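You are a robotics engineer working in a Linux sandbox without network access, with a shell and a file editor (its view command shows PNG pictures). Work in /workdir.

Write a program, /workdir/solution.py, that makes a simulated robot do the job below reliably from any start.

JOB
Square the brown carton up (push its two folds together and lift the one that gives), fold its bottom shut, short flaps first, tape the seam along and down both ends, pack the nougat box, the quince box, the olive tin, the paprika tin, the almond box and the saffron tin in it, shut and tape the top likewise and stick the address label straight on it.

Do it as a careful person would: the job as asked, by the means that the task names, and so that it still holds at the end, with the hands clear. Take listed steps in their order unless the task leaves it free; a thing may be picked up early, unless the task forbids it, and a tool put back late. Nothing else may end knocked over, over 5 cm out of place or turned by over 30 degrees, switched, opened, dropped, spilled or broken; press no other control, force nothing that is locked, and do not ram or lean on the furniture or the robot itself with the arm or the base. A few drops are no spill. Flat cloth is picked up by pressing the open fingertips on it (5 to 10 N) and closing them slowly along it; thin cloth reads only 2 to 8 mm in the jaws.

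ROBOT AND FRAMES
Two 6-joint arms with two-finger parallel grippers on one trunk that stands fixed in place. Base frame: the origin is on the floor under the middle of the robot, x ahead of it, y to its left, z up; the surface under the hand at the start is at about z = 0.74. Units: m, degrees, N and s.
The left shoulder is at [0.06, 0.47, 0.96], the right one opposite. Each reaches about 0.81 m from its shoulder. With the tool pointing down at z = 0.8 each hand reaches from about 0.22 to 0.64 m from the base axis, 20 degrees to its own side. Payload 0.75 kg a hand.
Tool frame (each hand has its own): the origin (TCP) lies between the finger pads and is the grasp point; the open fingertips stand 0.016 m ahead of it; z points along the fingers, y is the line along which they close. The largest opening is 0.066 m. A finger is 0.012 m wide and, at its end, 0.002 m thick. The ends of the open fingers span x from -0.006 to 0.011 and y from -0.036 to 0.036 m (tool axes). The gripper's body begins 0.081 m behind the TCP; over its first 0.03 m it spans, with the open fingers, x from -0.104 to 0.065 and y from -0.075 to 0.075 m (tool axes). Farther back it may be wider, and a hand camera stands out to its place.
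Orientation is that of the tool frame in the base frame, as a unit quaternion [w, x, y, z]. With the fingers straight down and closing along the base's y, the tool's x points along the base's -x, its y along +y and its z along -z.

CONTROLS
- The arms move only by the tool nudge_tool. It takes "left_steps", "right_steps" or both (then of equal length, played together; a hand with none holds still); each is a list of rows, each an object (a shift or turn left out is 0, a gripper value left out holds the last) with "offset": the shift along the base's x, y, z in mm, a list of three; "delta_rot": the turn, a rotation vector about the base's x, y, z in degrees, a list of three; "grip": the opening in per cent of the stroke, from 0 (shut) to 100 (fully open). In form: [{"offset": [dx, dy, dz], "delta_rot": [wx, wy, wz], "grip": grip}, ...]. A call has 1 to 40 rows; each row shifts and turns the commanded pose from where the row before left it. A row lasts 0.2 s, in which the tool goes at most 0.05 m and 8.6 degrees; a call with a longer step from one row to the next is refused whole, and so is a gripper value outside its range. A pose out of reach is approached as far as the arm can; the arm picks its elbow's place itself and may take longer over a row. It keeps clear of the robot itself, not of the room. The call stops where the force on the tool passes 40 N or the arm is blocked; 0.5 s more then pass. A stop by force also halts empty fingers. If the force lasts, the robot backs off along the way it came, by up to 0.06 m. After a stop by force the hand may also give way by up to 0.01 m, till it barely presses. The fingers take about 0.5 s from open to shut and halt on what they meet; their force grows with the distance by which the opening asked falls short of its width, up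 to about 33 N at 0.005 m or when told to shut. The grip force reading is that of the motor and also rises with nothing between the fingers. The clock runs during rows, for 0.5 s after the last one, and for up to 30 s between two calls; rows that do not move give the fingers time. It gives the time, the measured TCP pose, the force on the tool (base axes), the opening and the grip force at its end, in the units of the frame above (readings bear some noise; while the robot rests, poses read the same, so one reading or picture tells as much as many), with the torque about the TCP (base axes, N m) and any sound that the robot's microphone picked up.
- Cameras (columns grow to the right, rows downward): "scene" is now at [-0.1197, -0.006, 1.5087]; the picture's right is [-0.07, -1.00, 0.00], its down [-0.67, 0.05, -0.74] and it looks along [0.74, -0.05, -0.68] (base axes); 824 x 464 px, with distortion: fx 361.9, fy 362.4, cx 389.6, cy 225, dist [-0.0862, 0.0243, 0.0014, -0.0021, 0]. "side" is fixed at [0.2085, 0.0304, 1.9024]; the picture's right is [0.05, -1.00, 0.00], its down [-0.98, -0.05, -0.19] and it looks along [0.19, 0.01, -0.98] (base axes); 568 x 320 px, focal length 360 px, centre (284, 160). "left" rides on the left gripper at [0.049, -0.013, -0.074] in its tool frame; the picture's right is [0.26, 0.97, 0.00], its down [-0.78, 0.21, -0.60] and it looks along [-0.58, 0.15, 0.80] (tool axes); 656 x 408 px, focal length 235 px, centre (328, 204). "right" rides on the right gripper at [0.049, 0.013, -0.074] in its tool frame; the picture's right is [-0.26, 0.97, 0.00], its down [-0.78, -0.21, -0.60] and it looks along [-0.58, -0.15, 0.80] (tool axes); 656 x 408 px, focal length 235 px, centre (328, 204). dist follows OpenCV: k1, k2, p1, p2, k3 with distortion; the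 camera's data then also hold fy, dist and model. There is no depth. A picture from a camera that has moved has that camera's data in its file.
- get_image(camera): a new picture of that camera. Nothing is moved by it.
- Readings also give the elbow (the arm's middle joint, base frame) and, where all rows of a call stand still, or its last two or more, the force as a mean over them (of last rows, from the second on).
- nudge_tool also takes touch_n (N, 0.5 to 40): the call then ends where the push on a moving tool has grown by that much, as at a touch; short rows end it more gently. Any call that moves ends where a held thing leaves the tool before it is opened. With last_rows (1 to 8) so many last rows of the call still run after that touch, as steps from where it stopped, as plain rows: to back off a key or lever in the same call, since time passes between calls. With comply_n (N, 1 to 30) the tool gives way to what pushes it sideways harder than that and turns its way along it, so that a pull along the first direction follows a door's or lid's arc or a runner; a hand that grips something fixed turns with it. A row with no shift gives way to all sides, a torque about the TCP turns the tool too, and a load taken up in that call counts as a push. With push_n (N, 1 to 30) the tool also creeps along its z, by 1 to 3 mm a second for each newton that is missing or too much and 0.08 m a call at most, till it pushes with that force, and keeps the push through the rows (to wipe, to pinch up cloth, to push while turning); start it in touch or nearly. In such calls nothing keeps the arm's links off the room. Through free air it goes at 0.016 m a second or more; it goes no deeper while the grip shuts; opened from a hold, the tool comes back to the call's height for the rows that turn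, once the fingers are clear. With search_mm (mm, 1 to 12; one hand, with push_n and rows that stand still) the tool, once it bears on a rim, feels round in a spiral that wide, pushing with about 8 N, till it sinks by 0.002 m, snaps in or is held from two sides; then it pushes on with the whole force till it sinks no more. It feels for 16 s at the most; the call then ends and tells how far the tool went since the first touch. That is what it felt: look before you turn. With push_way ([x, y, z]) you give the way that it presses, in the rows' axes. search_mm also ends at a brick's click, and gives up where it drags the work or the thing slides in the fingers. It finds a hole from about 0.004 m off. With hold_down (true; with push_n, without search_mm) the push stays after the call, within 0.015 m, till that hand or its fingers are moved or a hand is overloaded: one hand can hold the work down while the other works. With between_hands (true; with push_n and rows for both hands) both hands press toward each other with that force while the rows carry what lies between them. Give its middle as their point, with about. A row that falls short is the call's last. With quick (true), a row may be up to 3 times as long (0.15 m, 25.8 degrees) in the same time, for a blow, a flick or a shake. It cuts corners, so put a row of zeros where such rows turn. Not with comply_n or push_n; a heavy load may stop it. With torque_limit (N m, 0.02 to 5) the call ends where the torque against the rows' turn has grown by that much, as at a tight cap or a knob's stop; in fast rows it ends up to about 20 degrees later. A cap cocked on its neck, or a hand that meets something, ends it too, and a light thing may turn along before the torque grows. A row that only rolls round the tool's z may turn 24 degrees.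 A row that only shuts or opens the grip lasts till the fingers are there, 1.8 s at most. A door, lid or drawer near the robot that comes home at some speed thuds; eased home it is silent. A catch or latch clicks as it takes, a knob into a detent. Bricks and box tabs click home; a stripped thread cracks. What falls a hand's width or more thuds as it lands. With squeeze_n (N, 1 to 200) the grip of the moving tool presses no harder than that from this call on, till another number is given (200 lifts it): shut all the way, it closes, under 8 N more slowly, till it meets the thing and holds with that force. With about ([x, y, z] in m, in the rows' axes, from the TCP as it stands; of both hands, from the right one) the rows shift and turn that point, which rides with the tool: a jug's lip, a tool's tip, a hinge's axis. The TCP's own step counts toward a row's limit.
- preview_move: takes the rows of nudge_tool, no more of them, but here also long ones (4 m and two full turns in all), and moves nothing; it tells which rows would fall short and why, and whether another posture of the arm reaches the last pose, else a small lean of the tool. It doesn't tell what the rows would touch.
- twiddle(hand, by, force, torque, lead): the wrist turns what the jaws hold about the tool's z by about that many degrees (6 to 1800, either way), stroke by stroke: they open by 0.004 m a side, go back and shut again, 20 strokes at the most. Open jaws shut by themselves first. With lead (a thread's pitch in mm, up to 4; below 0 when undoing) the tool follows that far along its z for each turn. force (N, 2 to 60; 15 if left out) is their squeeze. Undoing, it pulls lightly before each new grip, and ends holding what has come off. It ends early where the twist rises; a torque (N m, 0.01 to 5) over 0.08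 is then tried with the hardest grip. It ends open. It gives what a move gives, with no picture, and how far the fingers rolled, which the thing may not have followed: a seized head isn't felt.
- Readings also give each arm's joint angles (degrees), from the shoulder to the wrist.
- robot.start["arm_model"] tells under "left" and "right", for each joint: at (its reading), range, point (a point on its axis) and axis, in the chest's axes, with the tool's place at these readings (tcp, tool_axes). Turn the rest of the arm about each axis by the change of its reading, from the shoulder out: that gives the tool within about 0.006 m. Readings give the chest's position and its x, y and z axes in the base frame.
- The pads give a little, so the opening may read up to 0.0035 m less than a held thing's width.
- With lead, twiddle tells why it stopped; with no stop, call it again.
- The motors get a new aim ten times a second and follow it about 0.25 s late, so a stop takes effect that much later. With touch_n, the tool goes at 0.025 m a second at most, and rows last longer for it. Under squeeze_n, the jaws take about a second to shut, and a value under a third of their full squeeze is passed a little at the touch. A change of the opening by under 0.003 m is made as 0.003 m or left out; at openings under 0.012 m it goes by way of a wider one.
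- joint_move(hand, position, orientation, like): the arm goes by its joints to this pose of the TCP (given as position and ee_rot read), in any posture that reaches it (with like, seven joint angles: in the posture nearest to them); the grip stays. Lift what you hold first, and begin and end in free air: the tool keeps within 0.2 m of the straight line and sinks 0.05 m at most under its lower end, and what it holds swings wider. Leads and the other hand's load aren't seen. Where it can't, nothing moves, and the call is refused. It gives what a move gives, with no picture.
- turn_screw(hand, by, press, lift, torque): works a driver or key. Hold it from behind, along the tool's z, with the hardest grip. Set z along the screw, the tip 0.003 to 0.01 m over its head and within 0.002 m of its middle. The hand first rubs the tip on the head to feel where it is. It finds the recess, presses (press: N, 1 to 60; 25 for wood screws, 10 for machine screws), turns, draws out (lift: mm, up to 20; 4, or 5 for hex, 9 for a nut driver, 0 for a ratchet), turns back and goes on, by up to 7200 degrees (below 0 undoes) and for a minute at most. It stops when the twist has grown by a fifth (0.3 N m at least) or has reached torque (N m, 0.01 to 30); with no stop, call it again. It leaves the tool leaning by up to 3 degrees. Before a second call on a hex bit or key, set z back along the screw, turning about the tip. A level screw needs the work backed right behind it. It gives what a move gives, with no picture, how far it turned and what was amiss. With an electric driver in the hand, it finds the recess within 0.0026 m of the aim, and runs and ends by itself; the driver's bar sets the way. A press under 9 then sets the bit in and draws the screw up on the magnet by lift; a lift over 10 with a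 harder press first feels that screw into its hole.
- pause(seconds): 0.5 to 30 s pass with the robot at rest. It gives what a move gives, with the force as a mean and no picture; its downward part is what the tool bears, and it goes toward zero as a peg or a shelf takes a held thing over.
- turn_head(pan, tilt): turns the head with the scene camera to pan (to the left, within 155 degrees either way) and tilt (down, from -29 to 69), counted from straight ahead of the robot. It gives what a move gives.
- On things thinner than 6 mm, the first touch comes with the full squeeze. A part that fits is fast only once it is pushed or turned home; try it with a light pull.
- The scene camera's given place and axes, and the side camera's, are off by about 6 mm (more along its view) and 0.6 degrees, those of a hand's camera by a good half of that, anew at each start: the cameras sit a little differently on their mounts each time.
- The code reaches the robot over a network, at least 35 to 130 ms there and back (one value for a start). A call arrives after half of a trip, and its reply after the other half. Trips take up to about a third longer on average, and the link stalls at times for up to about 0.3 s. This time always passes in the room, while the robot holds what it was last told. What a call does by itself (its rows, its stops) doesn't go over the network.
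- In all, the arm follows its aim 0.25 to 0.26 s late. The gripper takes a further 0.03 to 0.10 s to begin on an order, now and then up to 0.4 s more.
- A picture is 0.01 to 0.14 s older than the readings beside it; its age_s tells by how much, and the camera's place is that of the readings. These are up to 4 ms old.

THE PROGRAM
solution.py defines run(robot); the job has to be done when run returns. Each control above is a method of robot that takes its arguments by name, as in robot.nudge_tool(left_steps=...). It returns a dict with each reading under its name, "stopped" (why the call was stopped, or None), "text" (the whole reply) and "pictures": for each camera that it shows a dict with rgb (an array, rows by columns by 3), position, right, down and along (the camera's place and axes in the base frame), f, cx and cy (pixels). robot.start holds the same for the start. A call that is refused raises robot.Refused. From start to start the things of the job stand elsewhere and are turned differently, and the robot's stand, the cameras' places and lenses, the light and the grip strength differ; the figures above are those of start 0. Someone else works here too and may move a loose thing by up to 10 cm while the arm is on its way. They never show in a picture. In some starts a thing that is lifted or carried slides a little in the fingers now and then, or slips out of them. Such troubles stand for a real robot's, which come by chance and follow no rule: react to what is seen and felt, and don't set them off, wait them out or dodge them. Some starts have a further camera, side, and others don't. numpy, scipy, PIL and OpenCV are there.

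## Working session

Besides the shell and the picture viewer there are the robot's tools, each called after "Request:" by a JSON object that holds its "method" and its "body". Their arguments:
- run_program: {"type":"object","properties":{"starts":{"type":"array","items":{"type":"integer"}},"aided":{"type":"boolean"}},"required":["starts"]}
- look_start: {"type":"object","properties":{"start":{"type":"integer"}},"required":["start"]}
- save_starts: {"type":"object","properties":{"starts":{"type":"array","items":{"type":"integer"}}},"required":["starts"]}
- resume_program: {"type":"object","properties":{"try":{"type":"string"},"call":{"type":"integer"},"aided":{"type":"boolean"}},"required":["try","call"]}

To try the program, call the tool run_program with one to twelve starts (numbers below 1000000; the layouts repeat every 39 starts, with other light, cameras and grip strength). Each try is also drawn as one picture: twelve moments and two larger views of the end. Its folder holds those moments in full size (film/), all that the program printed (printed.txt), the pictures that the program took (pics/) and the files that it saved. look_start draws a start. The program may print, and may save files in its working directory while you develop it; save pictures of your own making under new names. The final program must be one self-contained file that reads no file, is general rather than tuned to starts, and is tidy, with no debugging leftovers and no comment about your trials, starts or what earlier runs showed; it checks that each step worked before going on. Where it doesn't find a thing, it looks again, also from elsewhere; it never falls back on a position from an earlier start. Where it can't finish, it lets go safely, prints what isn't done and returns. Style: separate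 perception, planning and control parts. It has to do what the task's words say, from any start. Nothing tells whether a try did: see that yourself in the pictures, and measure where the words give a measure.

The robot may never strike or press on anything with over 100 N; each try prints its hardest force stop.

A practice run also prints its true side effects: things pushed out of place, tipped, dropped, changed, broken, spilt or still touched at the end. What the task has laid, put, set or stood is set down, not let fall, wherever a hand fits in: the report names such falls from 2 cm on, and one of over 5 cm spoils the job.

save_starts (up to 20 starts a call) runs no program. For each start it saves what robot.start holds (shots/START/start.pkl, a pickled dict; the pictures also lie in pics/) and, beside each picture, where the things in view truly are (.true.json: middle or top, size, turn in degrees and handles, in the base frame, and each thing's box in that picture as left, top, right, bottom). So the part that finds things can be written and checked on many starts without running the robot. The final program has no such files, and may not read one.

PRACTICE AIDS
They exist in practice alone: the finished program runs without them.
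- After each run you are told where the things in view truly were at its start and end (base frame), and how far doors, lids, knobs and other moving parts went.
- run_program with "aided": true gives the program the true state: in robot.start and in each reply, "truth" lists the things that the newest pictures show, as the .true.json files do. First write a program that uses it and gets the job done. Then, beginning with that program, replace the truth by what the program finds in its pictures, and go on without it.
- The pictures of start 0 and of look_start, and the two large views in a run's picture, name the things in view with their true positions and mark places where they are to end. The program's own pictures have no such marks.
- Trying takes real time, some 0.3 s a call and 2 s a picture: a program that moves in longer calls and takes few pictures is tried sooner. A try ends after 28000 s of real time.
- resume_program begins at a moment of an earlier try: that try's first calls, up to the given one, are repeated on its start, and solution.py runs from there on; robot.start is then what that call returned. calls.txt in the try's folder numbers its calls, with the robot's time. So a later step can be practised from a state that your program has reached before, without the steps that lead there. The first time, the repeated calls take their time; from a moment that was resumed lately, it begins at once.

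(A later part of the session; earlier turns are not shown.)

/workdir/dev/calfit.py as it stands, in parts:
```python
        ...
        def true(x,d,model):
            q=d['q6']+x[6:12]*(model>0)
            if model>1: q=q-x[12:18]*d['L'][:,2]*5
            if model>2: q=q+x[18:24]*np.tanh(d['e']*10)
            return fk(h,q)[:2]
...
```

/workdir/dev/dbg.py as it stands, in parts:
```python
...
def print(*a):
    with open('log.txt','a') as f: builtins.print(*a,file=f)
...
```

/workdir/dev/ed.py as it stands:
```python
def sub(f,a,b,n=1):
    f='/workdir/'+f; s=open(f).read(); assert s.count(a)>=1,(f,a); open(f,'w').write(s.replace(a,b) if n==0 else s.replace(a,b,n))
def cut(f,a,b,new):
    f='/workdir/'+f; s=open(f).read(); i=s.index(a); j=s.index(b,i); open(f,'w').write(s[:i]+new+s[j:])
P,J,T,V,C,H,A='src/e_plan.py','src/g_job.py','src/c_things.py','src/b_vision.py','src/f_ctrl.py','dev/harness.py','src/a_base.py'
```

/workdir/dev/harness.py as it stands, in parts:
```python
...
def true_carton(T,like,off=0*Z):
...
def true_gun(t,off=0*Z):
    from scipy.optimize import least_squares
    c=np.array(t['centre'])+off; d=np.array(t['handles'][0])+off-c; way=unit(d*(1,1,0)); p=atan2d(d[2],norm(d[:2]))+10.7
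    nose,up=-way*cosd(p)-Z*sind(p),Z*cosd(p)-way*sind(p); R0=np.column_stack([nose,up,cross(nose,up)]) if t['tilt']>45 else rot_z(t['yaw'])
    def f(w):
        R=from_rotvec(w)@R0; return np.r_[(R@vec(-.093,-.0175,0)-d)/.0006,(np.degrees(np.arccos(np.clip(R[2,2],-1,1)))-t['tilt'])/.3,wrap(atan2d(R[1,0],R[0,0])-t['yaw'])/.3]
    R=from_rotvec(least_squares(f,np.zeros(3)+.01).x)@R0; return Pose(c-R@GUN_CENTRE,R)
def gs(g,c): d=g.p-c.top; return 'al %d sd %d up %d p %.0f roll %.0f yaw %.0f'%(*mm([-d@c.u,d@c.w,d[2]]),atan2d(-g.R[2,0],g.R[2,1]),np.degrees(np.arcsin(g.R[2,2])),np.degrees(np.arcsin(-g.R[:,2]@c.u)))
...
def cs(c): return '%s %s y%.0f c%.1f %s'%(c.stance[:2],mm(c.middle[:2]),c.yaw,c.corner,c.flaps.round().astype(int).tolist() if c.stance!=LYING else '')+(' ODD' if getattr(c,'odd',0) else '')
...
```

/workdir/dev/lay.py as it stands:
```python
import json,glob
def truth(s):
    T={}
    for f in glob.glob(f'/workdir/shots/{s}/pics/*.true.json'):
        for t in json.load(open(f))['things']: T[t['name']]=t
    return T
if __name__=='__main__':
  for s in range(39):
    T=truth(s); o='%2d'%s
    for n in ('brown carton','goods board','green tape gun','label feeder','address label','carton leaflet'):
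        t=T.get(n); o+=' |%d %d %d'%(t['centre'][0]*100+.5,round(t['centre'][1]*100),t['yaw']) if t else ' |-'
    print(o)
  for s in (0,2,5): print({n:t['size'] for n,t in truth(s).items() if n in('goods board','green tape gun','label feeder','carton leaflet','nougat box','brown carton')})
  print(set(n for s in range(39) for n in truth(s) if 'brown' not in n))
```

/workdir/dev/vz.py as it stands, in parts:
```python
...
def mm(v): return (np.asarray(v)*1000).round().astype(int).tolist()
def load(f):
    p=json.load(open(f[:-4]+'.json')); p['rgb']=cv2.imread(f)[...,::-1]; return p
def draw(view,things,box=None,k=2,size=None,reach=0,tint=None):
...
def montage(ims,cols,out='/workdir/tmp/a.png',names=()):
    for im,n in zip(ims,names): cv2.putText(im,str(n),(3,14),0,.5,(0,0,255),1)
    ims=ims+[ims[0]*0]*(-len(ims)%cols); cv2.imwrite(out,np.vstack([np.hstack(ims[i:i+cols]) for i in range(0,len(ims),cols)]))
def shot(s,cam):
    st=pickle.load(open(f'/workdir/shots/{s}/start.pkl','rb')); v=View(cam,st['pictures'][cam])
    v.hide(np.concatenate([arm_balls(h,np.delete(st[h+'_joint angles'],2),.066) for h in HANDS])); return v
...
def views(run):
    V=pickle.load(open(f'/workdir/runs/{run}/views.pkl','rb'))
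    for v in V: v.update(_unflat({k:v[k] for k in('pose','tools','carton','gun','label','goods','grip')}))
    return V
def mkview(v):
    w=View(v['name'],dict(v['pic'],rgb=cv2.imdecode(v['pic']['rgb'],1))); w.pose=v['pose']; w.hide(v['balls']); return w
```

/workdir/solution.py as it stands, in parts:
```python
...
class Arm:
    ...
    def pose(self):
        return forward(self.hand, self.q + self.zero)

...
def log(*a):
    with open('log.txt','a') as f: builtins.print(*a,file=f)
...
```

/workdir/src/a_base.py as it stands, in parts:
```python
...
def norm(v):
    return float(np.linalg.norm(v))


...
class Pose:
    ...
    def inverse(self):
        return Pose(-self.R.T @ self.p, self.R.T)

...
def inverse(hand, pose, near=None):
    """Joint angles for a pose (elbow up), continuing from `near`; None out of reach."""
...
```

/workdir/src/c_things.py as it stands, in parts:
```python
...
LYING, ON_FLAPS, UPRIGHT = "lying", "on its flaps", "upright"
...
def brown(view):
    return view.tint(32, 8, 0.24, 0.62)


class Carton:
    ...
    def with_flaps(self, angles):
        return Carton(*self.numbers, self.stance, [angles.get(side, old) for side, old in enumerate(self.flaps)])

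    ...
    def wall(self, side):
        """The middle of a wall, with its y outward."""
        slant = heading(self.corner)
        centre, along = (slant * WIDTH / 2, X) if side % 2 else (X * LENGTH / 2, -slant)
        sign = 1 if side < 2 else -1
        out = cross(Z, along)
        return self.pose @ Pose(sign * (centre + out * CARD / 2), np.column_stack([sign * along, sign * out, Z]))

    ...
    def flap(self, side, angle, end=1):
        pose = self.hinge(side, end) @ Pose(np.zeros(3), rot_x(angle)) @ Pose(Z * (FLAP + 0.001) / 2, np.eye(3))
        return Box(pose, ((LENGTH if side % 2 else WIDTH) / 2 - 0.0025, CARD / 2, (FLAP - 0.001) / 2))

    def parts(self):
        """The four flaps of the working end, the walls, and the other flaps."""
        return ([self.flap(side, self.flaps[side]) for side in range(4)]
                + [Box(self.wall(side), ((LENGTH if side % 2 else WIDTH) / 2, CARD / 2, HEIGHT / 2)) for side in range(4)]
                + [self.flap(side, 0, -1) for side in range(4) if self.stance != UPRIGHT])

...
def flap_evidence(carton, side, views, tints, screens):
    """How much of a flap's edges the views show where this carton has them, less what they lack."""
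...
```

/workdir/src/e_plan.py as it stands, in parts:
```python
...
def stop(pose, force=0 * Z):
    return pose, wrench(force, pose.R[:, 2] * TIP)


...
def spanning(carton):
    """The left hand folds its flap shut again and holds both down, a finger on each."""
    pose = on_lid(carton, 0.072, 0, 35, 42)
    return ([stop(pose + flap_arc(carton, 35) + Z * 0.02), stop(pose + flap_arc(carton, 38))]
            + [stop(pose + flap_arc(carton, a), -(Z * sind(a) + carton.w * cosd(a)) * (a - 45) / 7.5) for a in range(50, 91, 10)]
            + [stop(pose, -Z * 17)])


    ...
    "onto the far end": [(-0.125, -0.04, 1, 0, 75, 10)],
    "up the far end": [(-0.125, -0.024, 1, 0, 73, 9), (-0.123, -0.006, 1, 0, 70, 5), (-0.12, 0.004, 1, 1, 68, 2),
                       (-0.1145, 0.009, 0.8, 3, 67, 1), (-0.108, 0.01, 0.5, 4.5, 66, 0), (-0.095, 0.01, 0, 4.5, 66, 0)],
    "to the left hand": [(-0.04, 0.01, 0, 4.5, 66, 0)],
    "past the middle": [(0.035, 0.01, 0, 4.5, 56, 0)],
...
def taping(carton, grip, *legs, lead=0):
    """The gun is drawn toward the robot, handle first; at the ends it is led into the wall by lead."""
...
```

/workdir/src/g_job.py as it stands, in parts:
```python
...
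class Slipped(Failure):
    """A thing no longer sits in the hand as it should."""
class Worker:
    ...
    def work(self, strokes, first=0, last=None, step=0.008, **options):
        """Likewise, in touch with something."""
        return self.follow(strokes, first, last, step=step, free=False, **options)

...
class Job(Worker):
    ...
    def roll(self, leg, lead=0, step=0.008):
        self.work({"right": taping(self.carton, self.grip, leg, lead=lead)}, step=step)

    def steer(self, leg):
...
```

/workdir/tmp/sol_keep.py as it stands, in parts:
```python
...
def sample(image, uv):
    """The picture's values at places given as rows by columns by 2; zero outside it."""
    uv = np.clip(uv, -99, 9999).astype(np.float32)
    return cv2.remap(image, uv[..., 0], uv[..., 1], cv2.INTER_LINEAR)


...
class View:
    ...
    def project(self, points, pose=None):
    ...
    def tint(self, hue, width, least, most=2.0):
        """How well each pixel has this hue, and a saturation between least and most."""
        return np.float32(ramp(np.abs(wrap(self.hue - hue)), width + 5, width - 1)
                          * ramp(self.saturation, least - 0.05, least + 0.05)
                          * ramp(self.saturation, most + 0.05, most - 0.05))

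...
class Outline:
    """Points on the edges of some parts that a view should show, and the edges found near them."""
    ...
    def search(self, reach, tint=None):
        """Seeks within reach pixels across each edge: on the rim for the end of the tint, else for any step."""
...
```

Request:
{"method": "run_program", "body": {"starts": [3,17,14,20], "aided": true}}

```text
start 3: the program ran to its end; ended at 784 s after 372 calls; force stops 0; side effects: none; picture: runs/086_start3/film.png
truly, at the start (base frame, m): brown carton middle [0.348, -0.019, 0.742], turned -118.0 degrees; nougat box middle [0.568, 0.365, 0.762], turned -76.0 degrees; brown carton inside top [0.311, 0.001, 0.813], turned -118.0 degrees; quince box middle [0.478, 0.396, 0.767], turned -76.0 degrees; olive tin middle [0.503, 0.295, 0.765], turned -76.0 degrees; paprika tin middle [0.398, 0.386, 0.77], turned -76.0 degrees; almond box middle [0.425, 0.276, 0.768], turned -76.0 degrees; saffron tin middle [0.35, 0.316, 0.762], turned -76.0 degrees; address label middle [0.33, -0.521, 0.815], turned -75.0 degrees; goods board middle [0.471, 0.341, 0.745], turned -76.0 degrees; brown carton left wall middle [0.364, 0.012, 0.748], turned to 2.0 degrees (shut 90.0, open 0.0); brown carton left top flap middle [0.435, -0.026, 0.748], turned to 0.0 degrees (shut 90.0, open 0.0); brown carton front top flap middle [0.421, -0.059, 0.742], turned to 0.0 degrees (shut 90.0, open 0.0); brown carton back wall middle [0.281, -0.142, 0.751], turned to 178.0 degrees (shut 90.0, open 0.0); brown carton left bottom flap middle [0.294, 0.05, 0.748], turned to 0.0 degrees (shut 90.0, open 0.0); brown carton front bottom flap middle [0.274, 0.021, 0.742], turned to 0.0 degrees (shut 90.0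, open 0.0)
truly, at the end (base frame, m): brown carton middle [0.325, 0.037, 0.79], turned 27.0 degrees; nougat box middle [0.412, -0.002, 0.759], turned -62.0 degrees; brown carton inside top [0.358, -0.027, 0.748], turned 27.0 degrees; quince box middle [0.382, -0.052, 0.761], turned -72.0 degrees; olive tin middle [0.296, -0.034, 0.762], turned -61.0 degrees; paprika tin middle [0.343, 0.008, 0.763], turned -61.0 degrees; almond box middle [0.374, -0.051, 0.795], turned -63.0 degrees; saffron tin middle [0.349, -0.002, 0.795], turned -61.0 degrees; address label middle [0.33, -0.521, 0.815], turned -75.0 degrees; label feeder middle [0.367, -0.51, 0.777], turned -75.0 degrees; green tape gun middle [0.387, -0.311, 0.769], turned 10.0 degrees; goods board middle [0.471, 0.341, 0.745], turned -76.0 degrees; brown carton back top flap middle [0.411, -0.119, 0.85], turned to -70.9 degrees (shut 90.0, open 0.0)
truly, parts that move: brown carton left wall turns from 90 (shut) to 0 (open) degrees: 2 at the start, 2 to 135 on the way, 88 at the end; brown carton left top flap turns from 90 (shut) to 0 (open) degrees: 0 at the start, -0.2 to 139.9 on the way, 84.6 at the end; brown carton front top flap turns from 90 (shut) to 0 (open) degrees: 0 at the start, -123.7 to 3.7 on the way, -72.2 at the end; brown carton back wall turns from 90 (shut) to 0 (open) degrees: 178 at the start, 45 to 178 on the way, 92 at the end; brown carton left bottom flap turns from 90 (shut) to 0 (open) degrees: 0 at the start, 0 to 141.3 on the way, 89.7 at the end; brown carton front bottom flap turns from 90 (shut) to 0 (open) degrees: 0 at the start, 0 to 90.4 on the way, 90.2 at the end; brown carton back top flap turns from 90 (shut) to 0 (open) degrees: 0 at the start, -122 to 1.3 on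 the way, -70.9 at the end; brown carton back bottom flap turns from 90 (shut) to 0 (open) degrees: 0 at the start, -7.7 to 90.4 on the way, 90.2 at the end

start 17: the program ran to its end; ended at 793 s after 383 calls; force stops 0; side effects: none; picture: runs/086_start17/film.png
truly, at the start (base frame, m): brown carton middle [0.406, 0.068, 0.742], turned -90.0 degrees; nougat box middle [0.415, 0.449, 0.762], turned 79.0 degrees; brown carton inside top [0.363, 0.068, 0.813], turned -90.0 degrees; quince box middle [0.484, 0.383, 0.767], turned 79.0 degrees; olive tin middle [0.503, 0.485, 0.765], turned 79.0 degrees; paprika tin middle [0.56, 0.358, 0.77], turned 79.0 degrees; almond box middle [0.582, 0.469, 0.768], turned 79.0 degrees; saffron tin middle [0.634, 0.401, 0.762], turned 79.0 degrees; address label middle [0.437, -0.415, 0.815], turned -90.0 degrees; brown carton back bottom flap middle [0.322, -0.072, 0.751], turned to 0.0 degrees (shut 90.0, open 0.0); brown carton front bottom flap middle [0.322, 0.068, 0.742], turned to 0.0 degrees (shut 90.0, open 0.0); brown carton left bottom flap middle [0.326, 0.103, 0.748], turned to 0.0 degrees (shut 90.0, open 0.0); brown carton back wall middle [0.405, -0.072, 0.751], turned to 178.0 degrees (shut 90.0, open 0.0); brown carton left wall middle [0.406, 0.103, 0.748], turned to 2.0 degrees (shut 90.0, open 0.0); goods board middle [0.513, 0.43, 0.745], turned 79.0 degrees; brown carton back top flap middle [0.489, -0.072, 0.751], turned to 0.0 degrees (shut 90.0, open 0.0)
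truly, at the end (base frame, m): brown carton middle [0.331, 0.064, 0.79], turned 29.0 degrees; nougat box middle [0.422, 0.026, 0.759], turned 119.0 degrees; quince box middle [0.389, -0.022, 0.762], turned 110.0 degrees; olive tin middle [0.305, -0.007, 0.762], turned 120.0 degrees; paprika tin middle [0.351, 0.033, 0.764], turned 119.0 degrees; almond box middle [0.38, -0.023, 0.797], turned 121.0 degrees; saffron tin middle [0.35, 0.036, 0.796], turned -61.0 degrees; address label middle [0.437, -0.415, 0.815], turned -90.0 degrees; label feeder middle [0.475, -0.415, 0.777], turned -90.0 degrees; goods board middle [0.513, 0.43, 0.745], turned 79.0 degrees; green tape gun middle [0.435, -0.264, 0.769], turned -5.0 degrees; brown carton front top flap middle [0.315, 0.094, 0.85], turned to -70.6 degrees (shut 90.0, open 0.0); brown carton back top flap middle [0.42, -0.09, 0.848], turned to -74.2 degrees (shut 90.0, open 0.0)
truly, parts that move: brown carton back bottom flap turns from 90 (shut) to 0 (open) degrees: 0 at the start, -8.1 to 90.4 on the way, 90.1 at the end; brown carton front bottom flap turns from 90 (shut) to 0 (open) degrees: 0 at the start, -0.9 to 90.4 on the way, 90.1 at the end; brown carton left bottom flap turns from 90 (shut) to 0 (open) degrees: 0 at the start, 0 to 143.7 on the way, 89.7 at the end; brown carton back wall turns from 90 (shut) to 0 (open) degrees: 178 at the start, 45 to 178 on the way, 91.3 at the end; brown carton left wall turns from 90 (shut) to 0 (open) degrees: 2 at the start, 2 to 135 on the way, 88.7 at the end; brown carton back top flap turns from 90 (shut) to 0 (open) degrees: 0 at the start, -127.4 to 1.2 on the way, -74.2 at the end; brown carton front top flap turns from 90 (shut) to 0 (open) degrees: 0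 at the start, -121.3 to 3.3 on the way, -70.6 at the end; brown carton left top flap turns from 90 (shut) to 0 (open) degrees: 0 at the start, 0 to 139.2 on the way, 84.1 at the end

start 14: the program ran to its end; ended at 336 s after 157 calls; force stops 0; side effects: pc gun is still touched; parcel right is still touched; parcel back is still touched; parcel front bottom is still touched; pc gun does not stay where it was left; picture: runs/086_start14/film.png
truly, at the start (base frame, m): brown carton middle [0.46, 0.067, 0.742], turned -98.0 degrees; nougat box middle [0.54, 0.489, 0.762], turned -28.0 degrees; brown carton inside top [0.418, 0.073, 0.813], turned -98.0 degrees; quince box middle [0.456, 0.443, 0.767], turned -28.0 degrees; olive tin middle [0.547, 0.394, 0.765], turned -28.0 degrees; paprika tin middle [0.409, 0.378, 0.77], turned -28.0 degrees; almond box middle [0.509, 0.324, 0.768], turned -28.0 degrees; saffron tin middle [0.429, 0.294, 0.762], turned -28.0 degrees; address label middle [0.517, -0.44, 0.815], turned -121.0 degrees; goods board middle [0.492, 0.401, 0.745], turned -28.0 degrees; brown carton back bottom flap middle [0.358, -0.06, 0.751], turned to 0.0 degrees (shut 90.0, open 0.0); brown carton front bottom flap middle [0.377, 0.078, 0.742], turned to 0.0 degrees (shut 90.0, open 0.0); brown carton left bottom flap middle [0.385, 0.113, 0.748], turned to 0.0 degrees (shut 90.0, open 0.0); brown carton left wall middle [0.465, 0.102, 0.748], turned to 2.0 degrees (shut 90.0, open 0.0); brown carton back wall middle [0.441, -0.071, 0.751], turned to 178.0 degrees (shut 90.0, open 0.0); brown carton left top flap middle [0.544, 0.091, 0.748], turned to 0.0 degrees (shut 90.0, open 0.0)
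truly, at the end (base frame, m): brown carton middle [0.336, -0.076, 0.844], turned 161.0 degrees; nougat box middle [0.54, 0.489, 0.762], turned -28.0 degrees; brown carton inside top [0.274, -0.078, 0.898], turned 161.0 degrees; quince box middle [0.456, 0.443, 0.767], turned -28.0 degrees; olive tin middle [0.547, 0.394, 0.765], turned -28.0 degrees; paprika tin middle [0.409, 0.378, 0.77], turned -28.0 degrees; almond box middle [0.509, 0.324, 0.768], turned -28.0 degrees; saffron tin middle [0.429, 0.294, 0.762], turned -28.0 degrees; address label middle [0.517, -0.44, 0.815], turned -121.0 degrees; brown carton right bottom flap middle [0.23, -0.061, 0.849], turned to 89.5 degrees (shut 90.0, open 0.0); brown carton front bottom flap middle [0.297, -0.034, 0.891], turned to 54.3 degrees (shut 90.0, open 0.0); green tape gun middle [0.172, -0.124, 1.086], turned 36.0 degrees; brown carton back bottom flap middle [0.208, -0.089, 0.962], turned to -17.2 degrees (shut 90.0, open 0.0); brown carton left bottom flap middle [0.32, -0.094, 0.955], turned to 89.6 degrees (shut 90.0, open 0.0); brown carton back wall middle [0.238, -0.152, 0.916], turned to 87.4 degrees (shut 90.0, open 0.0); brown carton left wall middle [0.356, -0.138, 0.958], turned to 92.6 degrees (shut 90.0, open 0.0)
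truly, parts that move: brown carton back bottom flap turns from 90 (shut) to 0 (open) degrees: 0 at the start, -17.4 to 90.3 on the way, -17.2 at the end; brown carton front bottom flap turns from 90 (shut) to 0 (open) degrees: 0 at the start, -0.2 to 90.4 on the way, 54.3 at the end; brown carton left bottom flap turns from 90 (shut) to 0 (open) degrees: 0 at the start, 0 to 137.8 on the way, 89.6 at the end; brown carton left wall turns from 90 (shut) to 0 (open) degrees: 2 at the start, 2 to 135 on the way, 92.6 at the end; brown carton back wall turns from 90 (shut) to 0 (open) degrees: 178 at the start, 45 to 178 on the way, 87.4 at the end; brown carton left top flap turns from 90 (shut) to 0 (open) degrees: 0 at the start, 0 to 0 on the way, 0 at the end; brown carton back top flap turns from 90 (shut) to 0 (open) degrees: 0 at the start, 0 to 0.1 on the way, 0.1 at the end; brown carton front top flap turns from 90 (shut) to 0 (open) degrees: 0 at the start, 0 to 1.8 on the way, 1.4 at the end

start 20: the program ran to its end; ended at 755 s after 423 calls; force stops 0; side effects: parcel back bottom is still touched; parcel front bottom is still touched; picture: runs/086_start20/film.png
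truly, at the start (base frame, m): brown carton middle [0.4, 0.159, 0.742], turned -77.0 degrees; nougat box middle [0.425, 0.405, 0.762], turned 97.0 degrees; brown carton inside top [0.359, 0.149, 0.813], turned -77.0 degrees; quince box middle [0.511, 0.363, 0.767], turned 97.0 degrees; olive tin middle [0.498, 0.466, 0.765], turned 97.0 degrees; paprika tin middle [0.591, 0.363, 0.77], turned 97.0 degrees; almond box middle [0.578, 0.476, 0.768], turned 97.0 degrees; saffron tin middle [0.648, 0.427, 0.762], turned 97.0 degrees; address label middle [0.421, -0.459, 0.815], turned -69.0 degrees; brown carton back bottom flap middle [0.35, 0.003, 0.751], turned to 0.0 degrees (shut 90.0, open 0.0); brown carton front bottom flap middle [0.319, 0.14, 0.742], turned to 0.0 degrees (shut 90.0, open 0.0); brown carton left bottom flap middle [0.314, 0.175, 0.748], turned to 0.0 degrees (shut 90.0, open 0.0); brown carton back wall middle [0.432, 0.022, 0.751], turned to 178.0 degrees (shut 90.0, open 0.0); brown carton left wall middle [0.392, 0.193, 0.748], turned to 2.0 degrees (shut 90.0, open 0.0); brown carton back top flap middle [0.514, 0.041, 0.751], turned to 0.0 degrees (shut 90.0, open 0.0); brown carton front top flap middle [0.482, 0.178, 0.742], turned to 0.0 degrees (shut 90.0, open 0.0)
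truly, at the end (base frame, m): brown carton middle [0.321, 0.011, 0.859], turned -146.0 degrees; nougat box middle [0.425, 0.405, 0.762], turned 97.0 degrees; brown carton inside top [0.36, -0.048, 0.901], turned -146.0 degrees; quince box middle [0.511, 0.363, 0.767], turned 97.0 degrees; olive tin middle [0.498, 0.466, 0.765], turned 97.0 degrees; paprika tin middle [0.591, 0.363, 0.77], turned 97.0 degrees; almond box middle [0.578, 0.476, 0.768], turned 97.0 degrees; saffron tin middle [0.648, 0.427, 0.762], turned 97.0 degrees; address label middle [0.421, -0.459, 0.815], turned -69.0 degrees; brown carton right bottom flap middle [0.299, -0.091, 0.903], turned to 90.0 degrees (shut 90.0, open 0.0); brown carton right wall middle [0.269, -0.109, 0.859], turned to 87.2 degrees (shut 90.0, open 0.0); brown carton back bottom flap middle [0.375, -0.082, 0.907], turned to 90.3 degrees (shut 90.0, open 0.0); brown carton front bottom flap middle [0.34, -0.018, 0.907], turned to 90.3 degrees (shut 90.0, open 0.0); brown carton back wall middle [0.395, -0.112, 0.859], turned to 92.8 degrees (shut 90.0, open 0.0); brown carton left bottom flap middle [0.416, -0.009, 0.903], turned to 90.0 degrees (shut 90.0, open 0.0); brown carton right top flap middle [0.269, -0.109, 0.779], turned to -0.0 degrees (shut 90.0, open 0.0)
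truly, parts that move: brown carton back bottom flap turns from 90 (shut) to 0 (open) degrees: 0 at the start, -6.6 to 90.3 on the way, 90.3 at the end; brown carton front bottom flap turns from 90 (shut) to 0 (open) degrees: 0 at the start, -0.6 to 90.4 on the way, 90.3 at the end; brown carton left bottom flap turns from 90 (shut) to 0 (open) degrees: 0 at the start, 0 to 141.3 on the way, 90 at the end; brown carton back wall turns from 90 (shut) to 0 (open) degrees: 178 at the start, 45 to 178 on the way, 92.8 at the end; brown carton left wall turns from 90 (shut) to 0 (open) degrees: 2 at the start, 2 to 135 on the way, 87.2 at the end; brown carton back top flap turns from 90 (shut) to 0 (open) degrees: 0 at the start, -1.1 to 3.1 on the way, 3.1 at the end; brown carton front top flap turns from 90 (shut) to 0 (open) degrees: 0 at the start, -0.9 to 3.6 on the way, 0.4 at the end; brown carton left top flap turns from 90 (shut) to 0 (open) degrees: 0 at the start, 0 to 0 on the way, -0 at the end
solution.py:2514: UserWarning: Optimal rotation is not uniquely or poorly defined for the given sets of vectors.
  A=np.array([P[n] for n in ns]); B=np.array([T[n]['centre'] for n in ns]); R=Rotation.align_vectors(B-B.mean(0),A-A.mean(0))[0].as_matrix(); K=Pose(B.mean(0)-R@A.mean(0),R)
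```

```bash
cd /workdir && cat > dev/lg.sh <<'E'
#!/bin/bash
# compact logs: lg.sh 086
for d in /workdir/runs/$1*; do echo "## $(basename $d)"; grep -v "^ *$\|^Traceback\|^    [a-z(]\|^cpu" $d/log.txt | sed 's/File "solution.py", line [0-9]*, //; s/<run_path>.//; s/^== \([a-z]*\) .* call/=\1/; s/stopped in row//; s/the commanded pose.*measured one//' | awk '/^=/{printf "%s%s ", (p?"":""), $0; p=1; next} {if(p)print ""; p=0; print}END{print ""}' | cut -c1-${2:-170}; done
E
chmod +x dev/lg.sh; dev/lg.sh 086
```

```text
## 086_start14
=finding 0 t0 
flat ly [451, -5] y-98 c2.0  true ly [451, -2] y-98 c2.0  zero [-1.  -0.3 -0.1  3.4  0.2 -0.8] [-1.8 -0.7  0.5  3.5  1.3 -2.9]
  olive tin 42 !!VISION [8, 3, 0] -25 tilt 0
  paprika tin 42 !!VISION [1, 0, 0] -17 tilt 0
  almond box 42 !!VISION [9, 5, 0] -38 tilt 0
  saffron tin 42 !!VISION [0, 1, 0] -31 tilt 0
=squaring 46 t100 
  lying 75 ly [423, 2] y-98 c91.1  d [-1, 0] -0.5 0.7
=standing 75 t167 =folding 84 t188 
  fold_short_flaps 99 on [392, 4] y-90 c88.0 [85, 3, 83, 0] !!VISION on [393, 5] y-90 c88.3 [5, 2, 85, -3]
=taping 124 t282 
   gun 149 al -49 sd -8 up 4 p 65 roll 0 yaw 1 | true al -93 sd -22 up 21 p 52 roll 8 yaw -7 shift [11, 3, 5] turn [-10.  -7.  12.] w25.8 
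  pin 152 on [294, -69] y25 c87.2 [89, 67, 89, 53] ODD !!VISION on [327, -88] y14 c85.3 [90, 90, 90, 89]
   gun 155 al 4 sd -1 up 29 p 49 roll 2 yaw -3 | true al -14 sd 23 up 36 p 43 roll -3 yaw -12 shift [18, 4, 7] turn [-8.  7.  9.] w23.8 
   gun 157 al 68 sd 1 up 41 p 39 roll -1 yaw 1 | true al 37 sd 18 up 66 p 29 roll 1 yaw -12 shift [18, 8, 7] turn [-14.   5.  14.] w28.0 
  in work
  in follow
                                        {h: [push for _, push in s] for h, s in stops.items()}, **options))
  in move
  in joints_along
Failure: the right arm does not reach [ 0.1 -0.2  1.1]

## 086_start17
=finding 0 t0 
flat ly [408, -3] y-91 c1.9  true ly [405, -2] y-90 c2.0  zero [ 0.5  0.1 -0.1 -0.7 -1.   0.7] [-1.7 -0.4  0.3  2.8  0.8 -0.2]
  nougat box 42 !!VISION [7, 3, 0] -1 tilt 0
  quince box 46 !!VISION [4, -1, 0] -10 tilt 0
  olive tin 46 !!VISION [9, 0, 0] -5 tilt 0
  paprika tin 46 !!VISION [6, 1, 0] -30 tilt 0
  almond box 46 !!VISION [11, 1, 0] -17 tilt 0
  saffron tin 46 !!VISION [2, -2, 0] -43 tilt 0
  address label 46 !!VISION [-14, 2, 1] -2 tilt 0
=squaring 50 t101 
  lying 77 ly [404, 44] y-89 c91.8  d [-2, 0] -0.6 -1.7
=standing 77 t164 =folding 86 t185 
  fold_short_flaps 101 on [392, 3] y-90 c87.2 [93, 1, 90, -2] !!VISION on [392, 1] y-90 c85.3 [5, 1, 89, -3]
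=taping 126 t277 
   gun 160 al 35 sd -1 up 12 p 55 roll 2 yaw -1 | true al 44 sd 4 up 13 p 58 roll 0 yaw -1 shift [8, 1, 3] turn [-0. -3.  1.] w21.8 
  tape 187 on [360, -52] y34 c88.7 [90, 90, 90, 90] !!VISION on [358, -53] y33 c89.5 [90, 10, 90, 89]
  taped True lid 0.14 near 0.11 far 0.43
=turning 191 t379 
  turn_over 209 ? up [372, 0] y27 c92.2 [3, 1, -3, 3]
=packing 209 t432 
  splay 223 up [371, 0] y29 c91.3 [3, -71, -3, -74] !!VISION up [370, 0] y29 c91.9 [3, 11, -4, -40]
  !281 t554 send  5 (left hand): the held thing left the tool; the commanded p  [0.8, 0.6, -1.5] [0.4, 0.2, -0.1]
  paprika tin 285 !!VISION [-7, -4, 5] 15 tilt 0
=folding 338 t642 
  fold_short_flaps 383 up [370, 1] y29 c91.3 [80, -71, 80, -74] !!VISION up [368, 1] y28 c91.7 [83, -68, 35, -76]
  in run
  in shut_top
  in fold_short_flaps
Failure: the short flaps do not stay folded

## 086_start20
=finding 0 t0 
flat ly [416, 89] y-77 c1.9  true ly [416, 91] y-77 c2.0  zero [-0.9 -0.2 -0.1  2.8  0.2 -0.2] [ 1.   0.2 -0.2 -2.9 -0.3 -1.1]
  quince box 41 !!VISION [-1, 1, 0] 7 tilt 0
  olive tin 41 !!VISION [4, 3, 0] 16 tilt 0
  paprika tin 41 !!VISION [1, 2, 0] 16 tilt 0
  almond box 41 !!VISION [3, 3, 0] 21 tilt 0
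  saffron tin 41 !!VISION [1, 5, 0] 23 tilt 0
=squaring 45 t92 
  lying 74 ly [437, 5] y-81 c91.8  d [-2, 3] 0.8 -3.1
=standing 74 t157 =folding 83 t180 
  <lambda> 116 on [359, -53] y34 c88.0 [90, 45, 90, 88] !!VISION on [359, -58] y34 c92.0 [90, 36, 90, 90]
=taping 121 t270 
   gun 156 al 33 sd -4 up 12 p 55 roll 2 yaw -1 | true al 41 sd 2 up 12 p 57 roll 1 yaw -1 shift [6, 0, -1] turn [ 1. -3.  1.] w21.8 
  tape 182 on [358, -51] y34 c87.2 [90, 89, 90, 90] !!VISION on [356, -53] y34 c88.9 [90, 10, 90, 63]
  taped False lid 0.03 near 0.10 
   gun 231 al 33 sd -3 up 12 p 55 roll 2 yaw -1 | true al 39 sd 4 up 13 p 57 roll -0 yaw 0 shift [6, 1, -4] turn [ 0. -1.  1.] w21.8 
  tape 256 on [357, -50] y34 c87.2 [90, 90, 90, 90] !!VISION on [355, -52] y34 c88.5 [90, 10, 90, 63]
  taped False lid 0.02 near 0.06 
  <lambda> 266 on [357, -50] y34 c87.2 [90, 90, 90, 90] !!VISION on [357, -53] y33 c89.9 [90, -20, 90, 90]
  tape 331 on [358, -50] y34 c87.2 [90, 90, 90, 90] !!VISION on [355, -52] y34 c88.5 [90, 11, 90, 63]
  taped False lid 0.02 near 0.07 
  <lambda> 343 on [357, -50] y34 c87.2 [90, 90, 90, 90] !!VISION on [356, -53] y34 c90.7 [90, 89, 90, 90]
  tape 407 on [358, -50] y34 c87.2 [90, 89, 90, 90] !!VISION on [355, -51] y34 c88.5 [90, 11, 90, 63]
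  taped False lid 0.02 near 0.06 
  <lambda> 419 on [358, -50] y34 c87.2 [90, 90, 90, 90] !!VISION on [356, -52] y33 c89.4 [90, 64, 90, 90]
  in run
  in tape
Failure: the tape does not take

## 086_start3
=finding 0 t0 
flat ly [323, -81] y-119 c2.0  true ly [314, -80] y-118 c2.0  zero [-1.1 -0.2 -0.1  2.2 -1.6 -2.5] [ 0.2 -0.1 -0.1 -0.5 -2.3  1.8]
  olive tin 42 !!VISION [5, 2, 0] 8 tilt 0
  paprika tin 42 !!VISION [1, 1, 0] 12 tilt 0
  almond box 42 !!VISION [3, 0, 0] 8 tilt 0
  saffron tin 42 !!VISION [1, 1, 0] 14 tilt 0
=squaring 46 t101 
  lying 82 ly [376, 1] y-89 c91.8  d [-1, -1] 0.1 -0.5
=standing 82 t176 =folding 91 t198 
  <lambda> 123 on [356, -56] y33 c88.4 [90, 45, 90, 89] !!VISION on [358, -61] y33 c91.3 [90, 35, 90, 90]
=taping 130 t289 
  tape 191 on [356, -56] y33 c88.0 [90, 90, 90, 90] !!VISION on [355, -58] y33 c88.7 [90, 10, 90, 83]
  taped True lid 0.09 near 0.12 far 0.25
=turning 195 t392 =packing 213 t445 =folding 328 t631 
  fold_short_flaps 342 ? up [369, -28] y27 c92.4 [38, -70, 37, -74]
  line_up 345 up [369, -26] y27 c92.0 [86, -72, 84, -71] !!VISION up [369, -27] y28 c91.7 [36, -70, 37, -73]
  fold_short_flaps 357 ? up [369, -27] y27 c92.3 [38, -70, 37, -72]
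  line_up 360 up [369, -26] y27 c92.0 [87, -72, 84, -71] !!VISION up [369, -27] y28 c91.6 [36, -70, 37, -72]
  fold_short_flaps 372 ? up [369, -27] y27 c92.4 [38, -70, 37, -72]
  in run
  in shut_top
  in fold_short_flaps
Failure: the short flaps do not stay folded
```

```bash
cd /workdir && export PYTHONPATH=dev:$PYTHONPATH OMP_NUM_THREADS=1; cat > tmp/t3.py <<'E'
from vz import *
import sys
ims=[];N=[]
for v in views(sys.argv[1]):
    if v['name']!='scene' or not eval(sys.argv[2],{'n':v['n']}): continue
    t=true_carton(v['T'],v['carton'],v['off']); c=v['carton']; l=v['tools']['left'].p-c.top; g=v['T'].get('green tape gun'); g=g and true_gun(g,v['off'])
    print(v['n'],v['by'][0][:14],t and cs(t),'| left',mm([-l@c.u,l@c.w,l[2]]),g and g.p[2]>.8 and gs(g,c)+' est '+gs(v['tools']['right']@v['grip'].inverse(),c))
    w=mkview(v); w.clear[:]=1; p=w.project(c.top); ims.append(draw(w,[],np.r_[p-(110,120),p+(110,90)],size=(330,315))); N.append(v['n'])
montage(ims,min(4,len(ims)),names=N)
E
python3 tmp/t3.py 086_start14 "140<n<153"; sed -n 143,152p runs/086_start14/calls.txt | tr '\n' ';'
```

```text
141 see_gun_in_han on [356, -59] y35 c87.8 [90, 90, 90, 90] | left [74, 0, 17] al -132 sd -17 up 26 p 63 roll 4 yaw 7 est al -134 sd 0 up 29 p 62 roll 0 yaw 5
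143 see_gun_in_han on [356, -59] y35 c87.8 [90, 90, 90, 90] | left [74, 0, 17] al -134 sd -2 up 23 p 63 roll -0 yaw 4 est al -134 sd 0 up 29 p 62 roll -0 yaw 5
145 see_gun_in_han on [356, -59] y35 c87.8 [90, 90, 90, 90] | left [74, 0, 17] al -134 sd -5 up -46 p 76 roll 1 yaw 7 est al -136 sd -2 up -41 p 75 roll 0 yaw 10
149 see_gun_in_han on [338, -69] y35 c87.8 [90, 90, 90, 84] ODD | left [102, 8, 15] al -93 sd -22 up 21 p 52 roll 8 yaw -7 est al -49 sd -8 up 4 p 65 roll 0 yaw 1
152 see_carton on [294, -69] y25 c87.2 [89, 67, 89, 53] ODD | left [52, 52, 47] al -62 sd -3 up 1 p 61 roll -1 yaw -2 est al -41 sd -5 up 2 p 66 roll 0 yaw 1
143 308.0 s get_image;144 310.6 s nudge_tool;145 310.7 s get_image;146 312.6 s nudge_tool;147 315.9 s nudge_tool;148 317.9 s nudge_tool;149 318.1 s get_image;150 321.4 s nudge_tool;151 322.7 s nudge_tool;152 322.9 s get_image;
```

View /workdir/tmp/a.png

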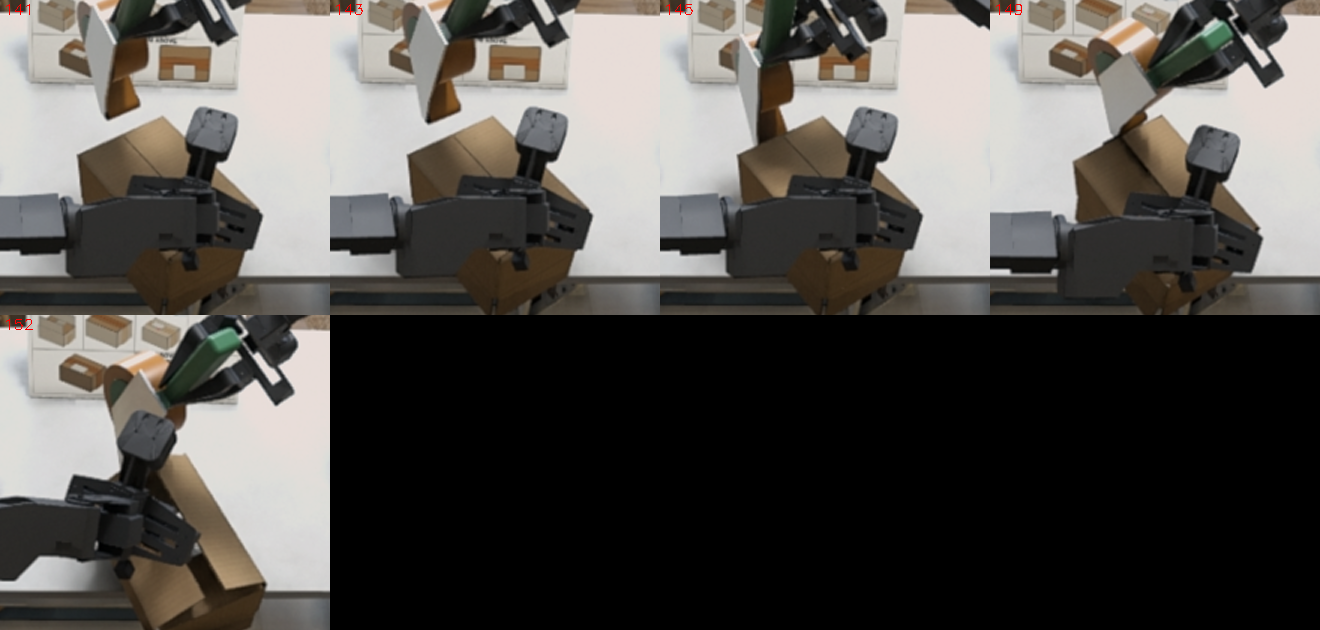

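```bash
cd /workdir && export PYTHONPATH=dev:$PYTHONPATH OMP_NUM_THREADS=1; cat > tmp/e.py <<'E'
from ed import *
cut(P,'''    "up the far end":''','''    "to the left hand"''','''    "up the far end": [(-0.125, -0.024, 1, 0, 73, 9), (-0.123, -0.004, 1, 0, 70, 5), (-0.12, 0.011, 1, 0, 68, 2),
                       (-0.112, 0.017, 0.8, 0, 67, 1), (-0.103, 0.016, 0.5, 0, 66, 0), (-0.092, 0.01, 0, 4.5, 66, 0)],
''')
sub(P,"+ [stop(pose, -Z * 17)])","+ [stop(pose, -Z * 15), stop(pose, carton.u * 3 - Z * 18)])")
sub(J,'''        self.work({"right": taping(self.carton, self.grip, leg, lead=lead)}, step=step)
''','''        holding = self.arms["left"].pose.p
        self.work({"right": taping(self.carton, self.grip, leg, lead=lead)}, step=step)
        if norm(self.arms["left"].pose.p - holding) > 0.012:
            raise Slipped("the carton has given way under the tape gun")
''')
E
python3 tmp/e.py; cat > tmp/f1.py <<'E'
from vz import *
import os
D=[]
for run in sorted(os.listdir('runs')):
    if run<'075' or run[:3] in('080',) or not os.path.exists(f'runs/{run}/views.pkl'): continue
    for v in views(run):
        if v.get('args') and v['args'][0] and v['args'][0][0] and v['T']:
            by=v['by'][2]; c=v['carton']; fl=v['args'][0][0]
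            guess=dict(enumerate(c.flaps))|({0:85,2:85} if by=='fold_short_flaps' else {1:45} if by=='<lambda>' and run[:3]!='085' and not(run=='086_start20' and v['n']>190) else {1:90} if by=='<lambda>' else {})
            t=true_carton(v['T'],c.with_flaps(guess),v['off']) 
            if t is None or t.odd or abs(t.yaw-c.yaw)>20: t=c.with_flaps(guess); t.guess=1
            D.append((run,v,by,fl,t))
if __name__=='__main__':
    print(len(D),{b:sum(d[2]==b for d in D) for b in {d[2] for d in D}})
    ims=[];N=[]
    for run,v,by,fl,t in D:
        if (run,v['n']) in (('086_start3',342),('086_start17',383),('086_start17',223),('086_start14',99),('086_start20',182),('086_start20',116)):
            w=mkview(v); p=w.project(t.top); ims.append(draw(w,[],np.r_[p-(85,75),p+(85,75)],size=(400,353))); N.append(run[9:]+' %d'%v['n'])
    montage(ims,3,names=N)
E
python3 tmp/f1.py 2>&1 | tail -1
```

```text
42 {'fold_short_flaps': 12, 'turn_over': 4, 'splay': 2, '<lambda>': 14, 'tape': 10}
```

View /workdir/tmp/a.png

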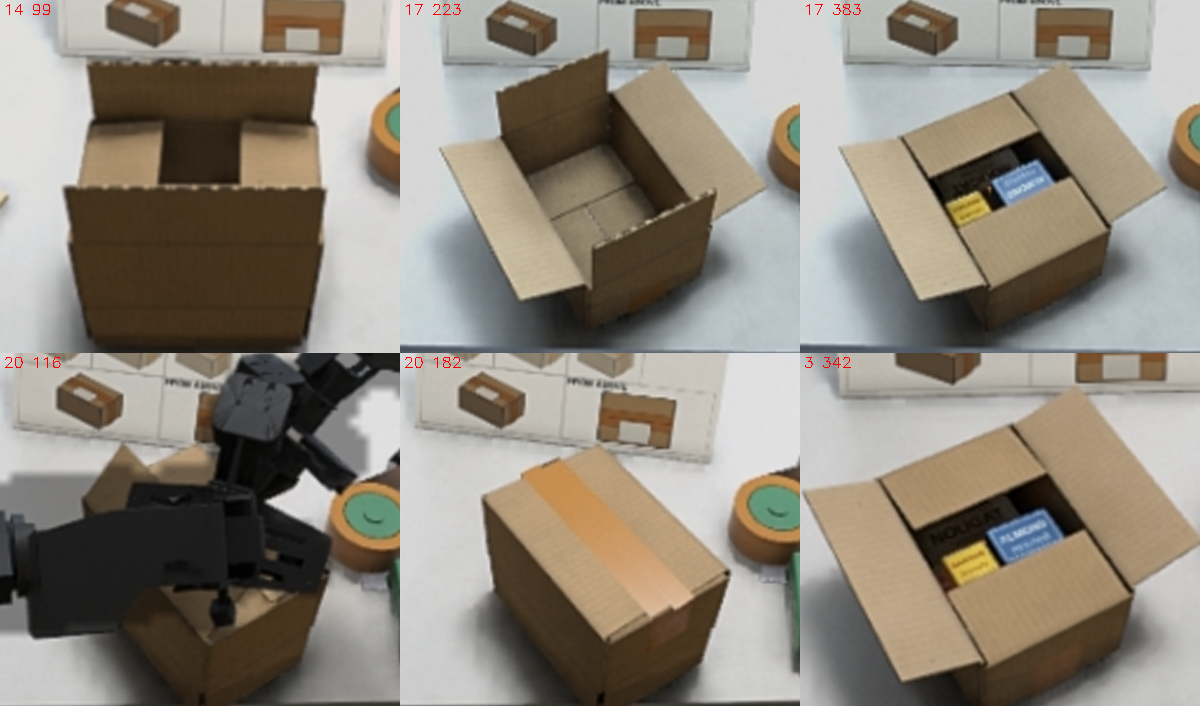

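```bash
cd /workdir && export PYTHONPATH=dev:tmp:$PYTHONPATH OMP_NUM_THREADS=1; cat > tmp/f2.py <<'E'
from f1 import *
def ev(carton,side,view,tint):
    o=Outline(carton.parts(),view).search(2,tint); cell=np.unique(np.int32(o.uv//3),axis=0,return_inverse=True,return_counts=True)
    return ((np.minimum(o.strength,.6)*np.exp(-o.offset**2/2.5)-.17)/cell[2][cell[1].ravel()]).sum()
ims=[]
for run,v,by,fl,t in D:
    if (run,v['n']) in (('086_start3',342),('086_start14',99),('086_start20',182),('086_start17',223)):
        w=mkview(v); tint=brown(w); side=list(fl)[0]; A=np.arange(fl[side][0],fl[side][1]+1,8); print(run,v['n'],side,cs(t)); print(A)
        print(np.array([flap_evidence(t.with_flaps({side:a}),side,[w],[tint],()) for a in A]).round()); x=np.array([ev(t.with_flaps({side:a}),side,w,tint) for a in A]); print((x-x.min()).round())
        w.rgb=w.rgb*(.4+.6*tint[...,None]); ims.append(draw(w,[t.parts()],size=(330,300)))
montage(ims,4)
E
python3 tmp/f2.py 2>&1 | grep -v Warn
```

```text
086_start14 99 0 on [392, 4] y-90 c88.0 [85, 3, 83, 0]
[-20 -12  -4   4  12  20  28  36  44  52  60  68  76  84  92 100]
[-3. -4. -4. -0.  3.  3.  3. -1. -2. -1. -1. -2.  2.  5.  5.  3.]
[ 0.  0.  0.  1.  4.  5.  5.  4.  3.  3.  3.  3.  6.  9. 10.  9.]
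086_start17 223 1 up [371, 0] y29 c91.3 [3, -71, -3, -74]
[-110 -102  -94  -86  -78  -70  -62  -54  -46  -38  -30  -22  -14   -6    2   10   18]
[-5. -5. -5. -4. -3. -2. -3. -4. -4. -4. -4. -4.  2.  1.  2.  6.  5.]
[1. 0. 0. 1. 2. 3. 3. 2. 1. 1. 2. 0. 5. 2. 2. 7. 7.]
086_start20 182 1 on [358, -51] y34 c87.2 [90, 89, 90, 90]
[10 18 26 34 42 50 58 66 74 82 90]
[ 6.  2.  3.  5.  5.  4.  4.  4. -3. -0. -1.]
[7. 5. 5. 8. 7. 7. 6. 6. 0. 2. 2.]
086_start3 342 0 up [370, -28] y27 c92.3 [85, -70, 85, -74]
[-20 -12  -4   4  12  20  28  36  44  52  60  68  76  84  92 100]
[-2. -3. -3. -3. -3. -3. -2.  5. -2. -2. -2. -1.  1.  5.  0. -1.]
[ 1.  0.  0.  0.  0.  0.  0.  6.  3.  3.  3.  5.  6. 12.  8.  8.]
```

View /workdir/tmp/a.png

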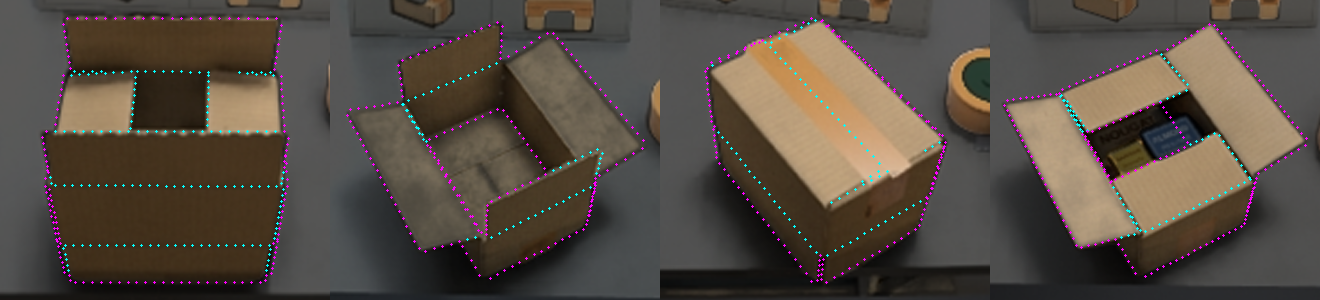

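```bash
cd /workdir && export PYTHONPATH=dev:tmp:$PYTHONPATH OMP_NUM_THREADS=1; cat > tmp/f3.py <<'E'
from f1 import *
seen=set()
for run,v,by,fl,t in D:
    if by in('splay','fold_short_flaps') and t.stance==UPRIGHT or by=='tape':
        if (run[3:],by) in seen: continue
        seen.add((run[3:],by)); w=mkview(v); o=[]
        for P in (t.flap(1,t.flaps[1]).pose.p,t.flap(3,t.flaps[3]).pose.p,t.wall(2).p+t.w*.05,t.top+t.u*.2+t.w*.1-Z*(t.top[2]-.74)):
            uv=w.project(P)[None,None]; o.append('h%3.0f s%.2f v%.2f'%tuple(sample(np.float32(a),uv)[0,0] for a in (w.hue,w.saturation,w.value)))
        print(run,by[:5],*o,sep=' | ')
S=[]
for s in sorted(map(int,os.listdir('shots'))):
    w=shot(s,'scene'); T={t['name']:t for t in json.load(open(glob.glob(f'shots/{s}/pics/*scene.true.json')[0]))} if 0 else None
    m=(brown(w)>.5)&(w.value>.6); uv=w.project(np.stack(np.meshgrid(np.linspace(.3,.5,20),np.linspace(-.15,.2,30),[.75]),-1)[:,:,0]); k=(sample(np.float32(w.tint(32,10,.12)),uv)>.5)&(sample(np.float32(w.value),uv)>.55)&(sample(w.clear,uv)>.9)
    S.append((s,np.median(sample(np.float32(w.saturation),uv)[k]),np.median(sample(np.float32(w.hue),uv)[k])))
S=np.array(S); print(len(S),'flat sat',np.round(np.nanpercentile(S[:,1],(0,5,50,100))*100),'hue',np.nanpercentile(S[:,2],(0,5,50,95,100)))
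E
python3 tmp/f3.py 2>&1 | grep -v Warn
```

```text
085_start3 | tape | h 34 s0.33 v0.85 | h 34 s0.34 v0.82 | h 33 s0.48 v0.32 | h 22 s0.01 v0.95
086_start17 | tape | h 39 s0.26 v0.90 | h 38 s0.26 v0.88 | h 35 s0.45 v0.33 | h-161 s0.05 v0.93
086_start17 | splay | h 40 s0.22 v0.87 | h 40 s0.23 v0.80 | h 34 s0.42 v0.30 | h 48 s0.07 v0.93
086_start17 | fold_ | h 40 s0.21 v0.91 | h 40 s0.23 v0.80 | h 36 s0.41 v0.29 | h 52 s0.07 v0.93
086_start20 | tape | h 34 s0.33 v0.87 | h 34 s0.34 v0.86 | h 33 s0.53 v0.32 | h 91 s0.00 v0.98
086_start3 | splay | h 34 s0.29 v0.85 | h 34 s0.30 v0.80 | h 33 s0.46 v0.29 | h 34 s0.04 v0.97
086_start3 | fold_ | h 34 s0.28 v0.87 | h 34 s0.29 v0.80 | h 33 s0.44 v0.31 | h 36 s0.04 v0.97
39 flat sat [29. 32. 35. 43.] hue [28.7 31.4 34.2 35.9 38. ]
```

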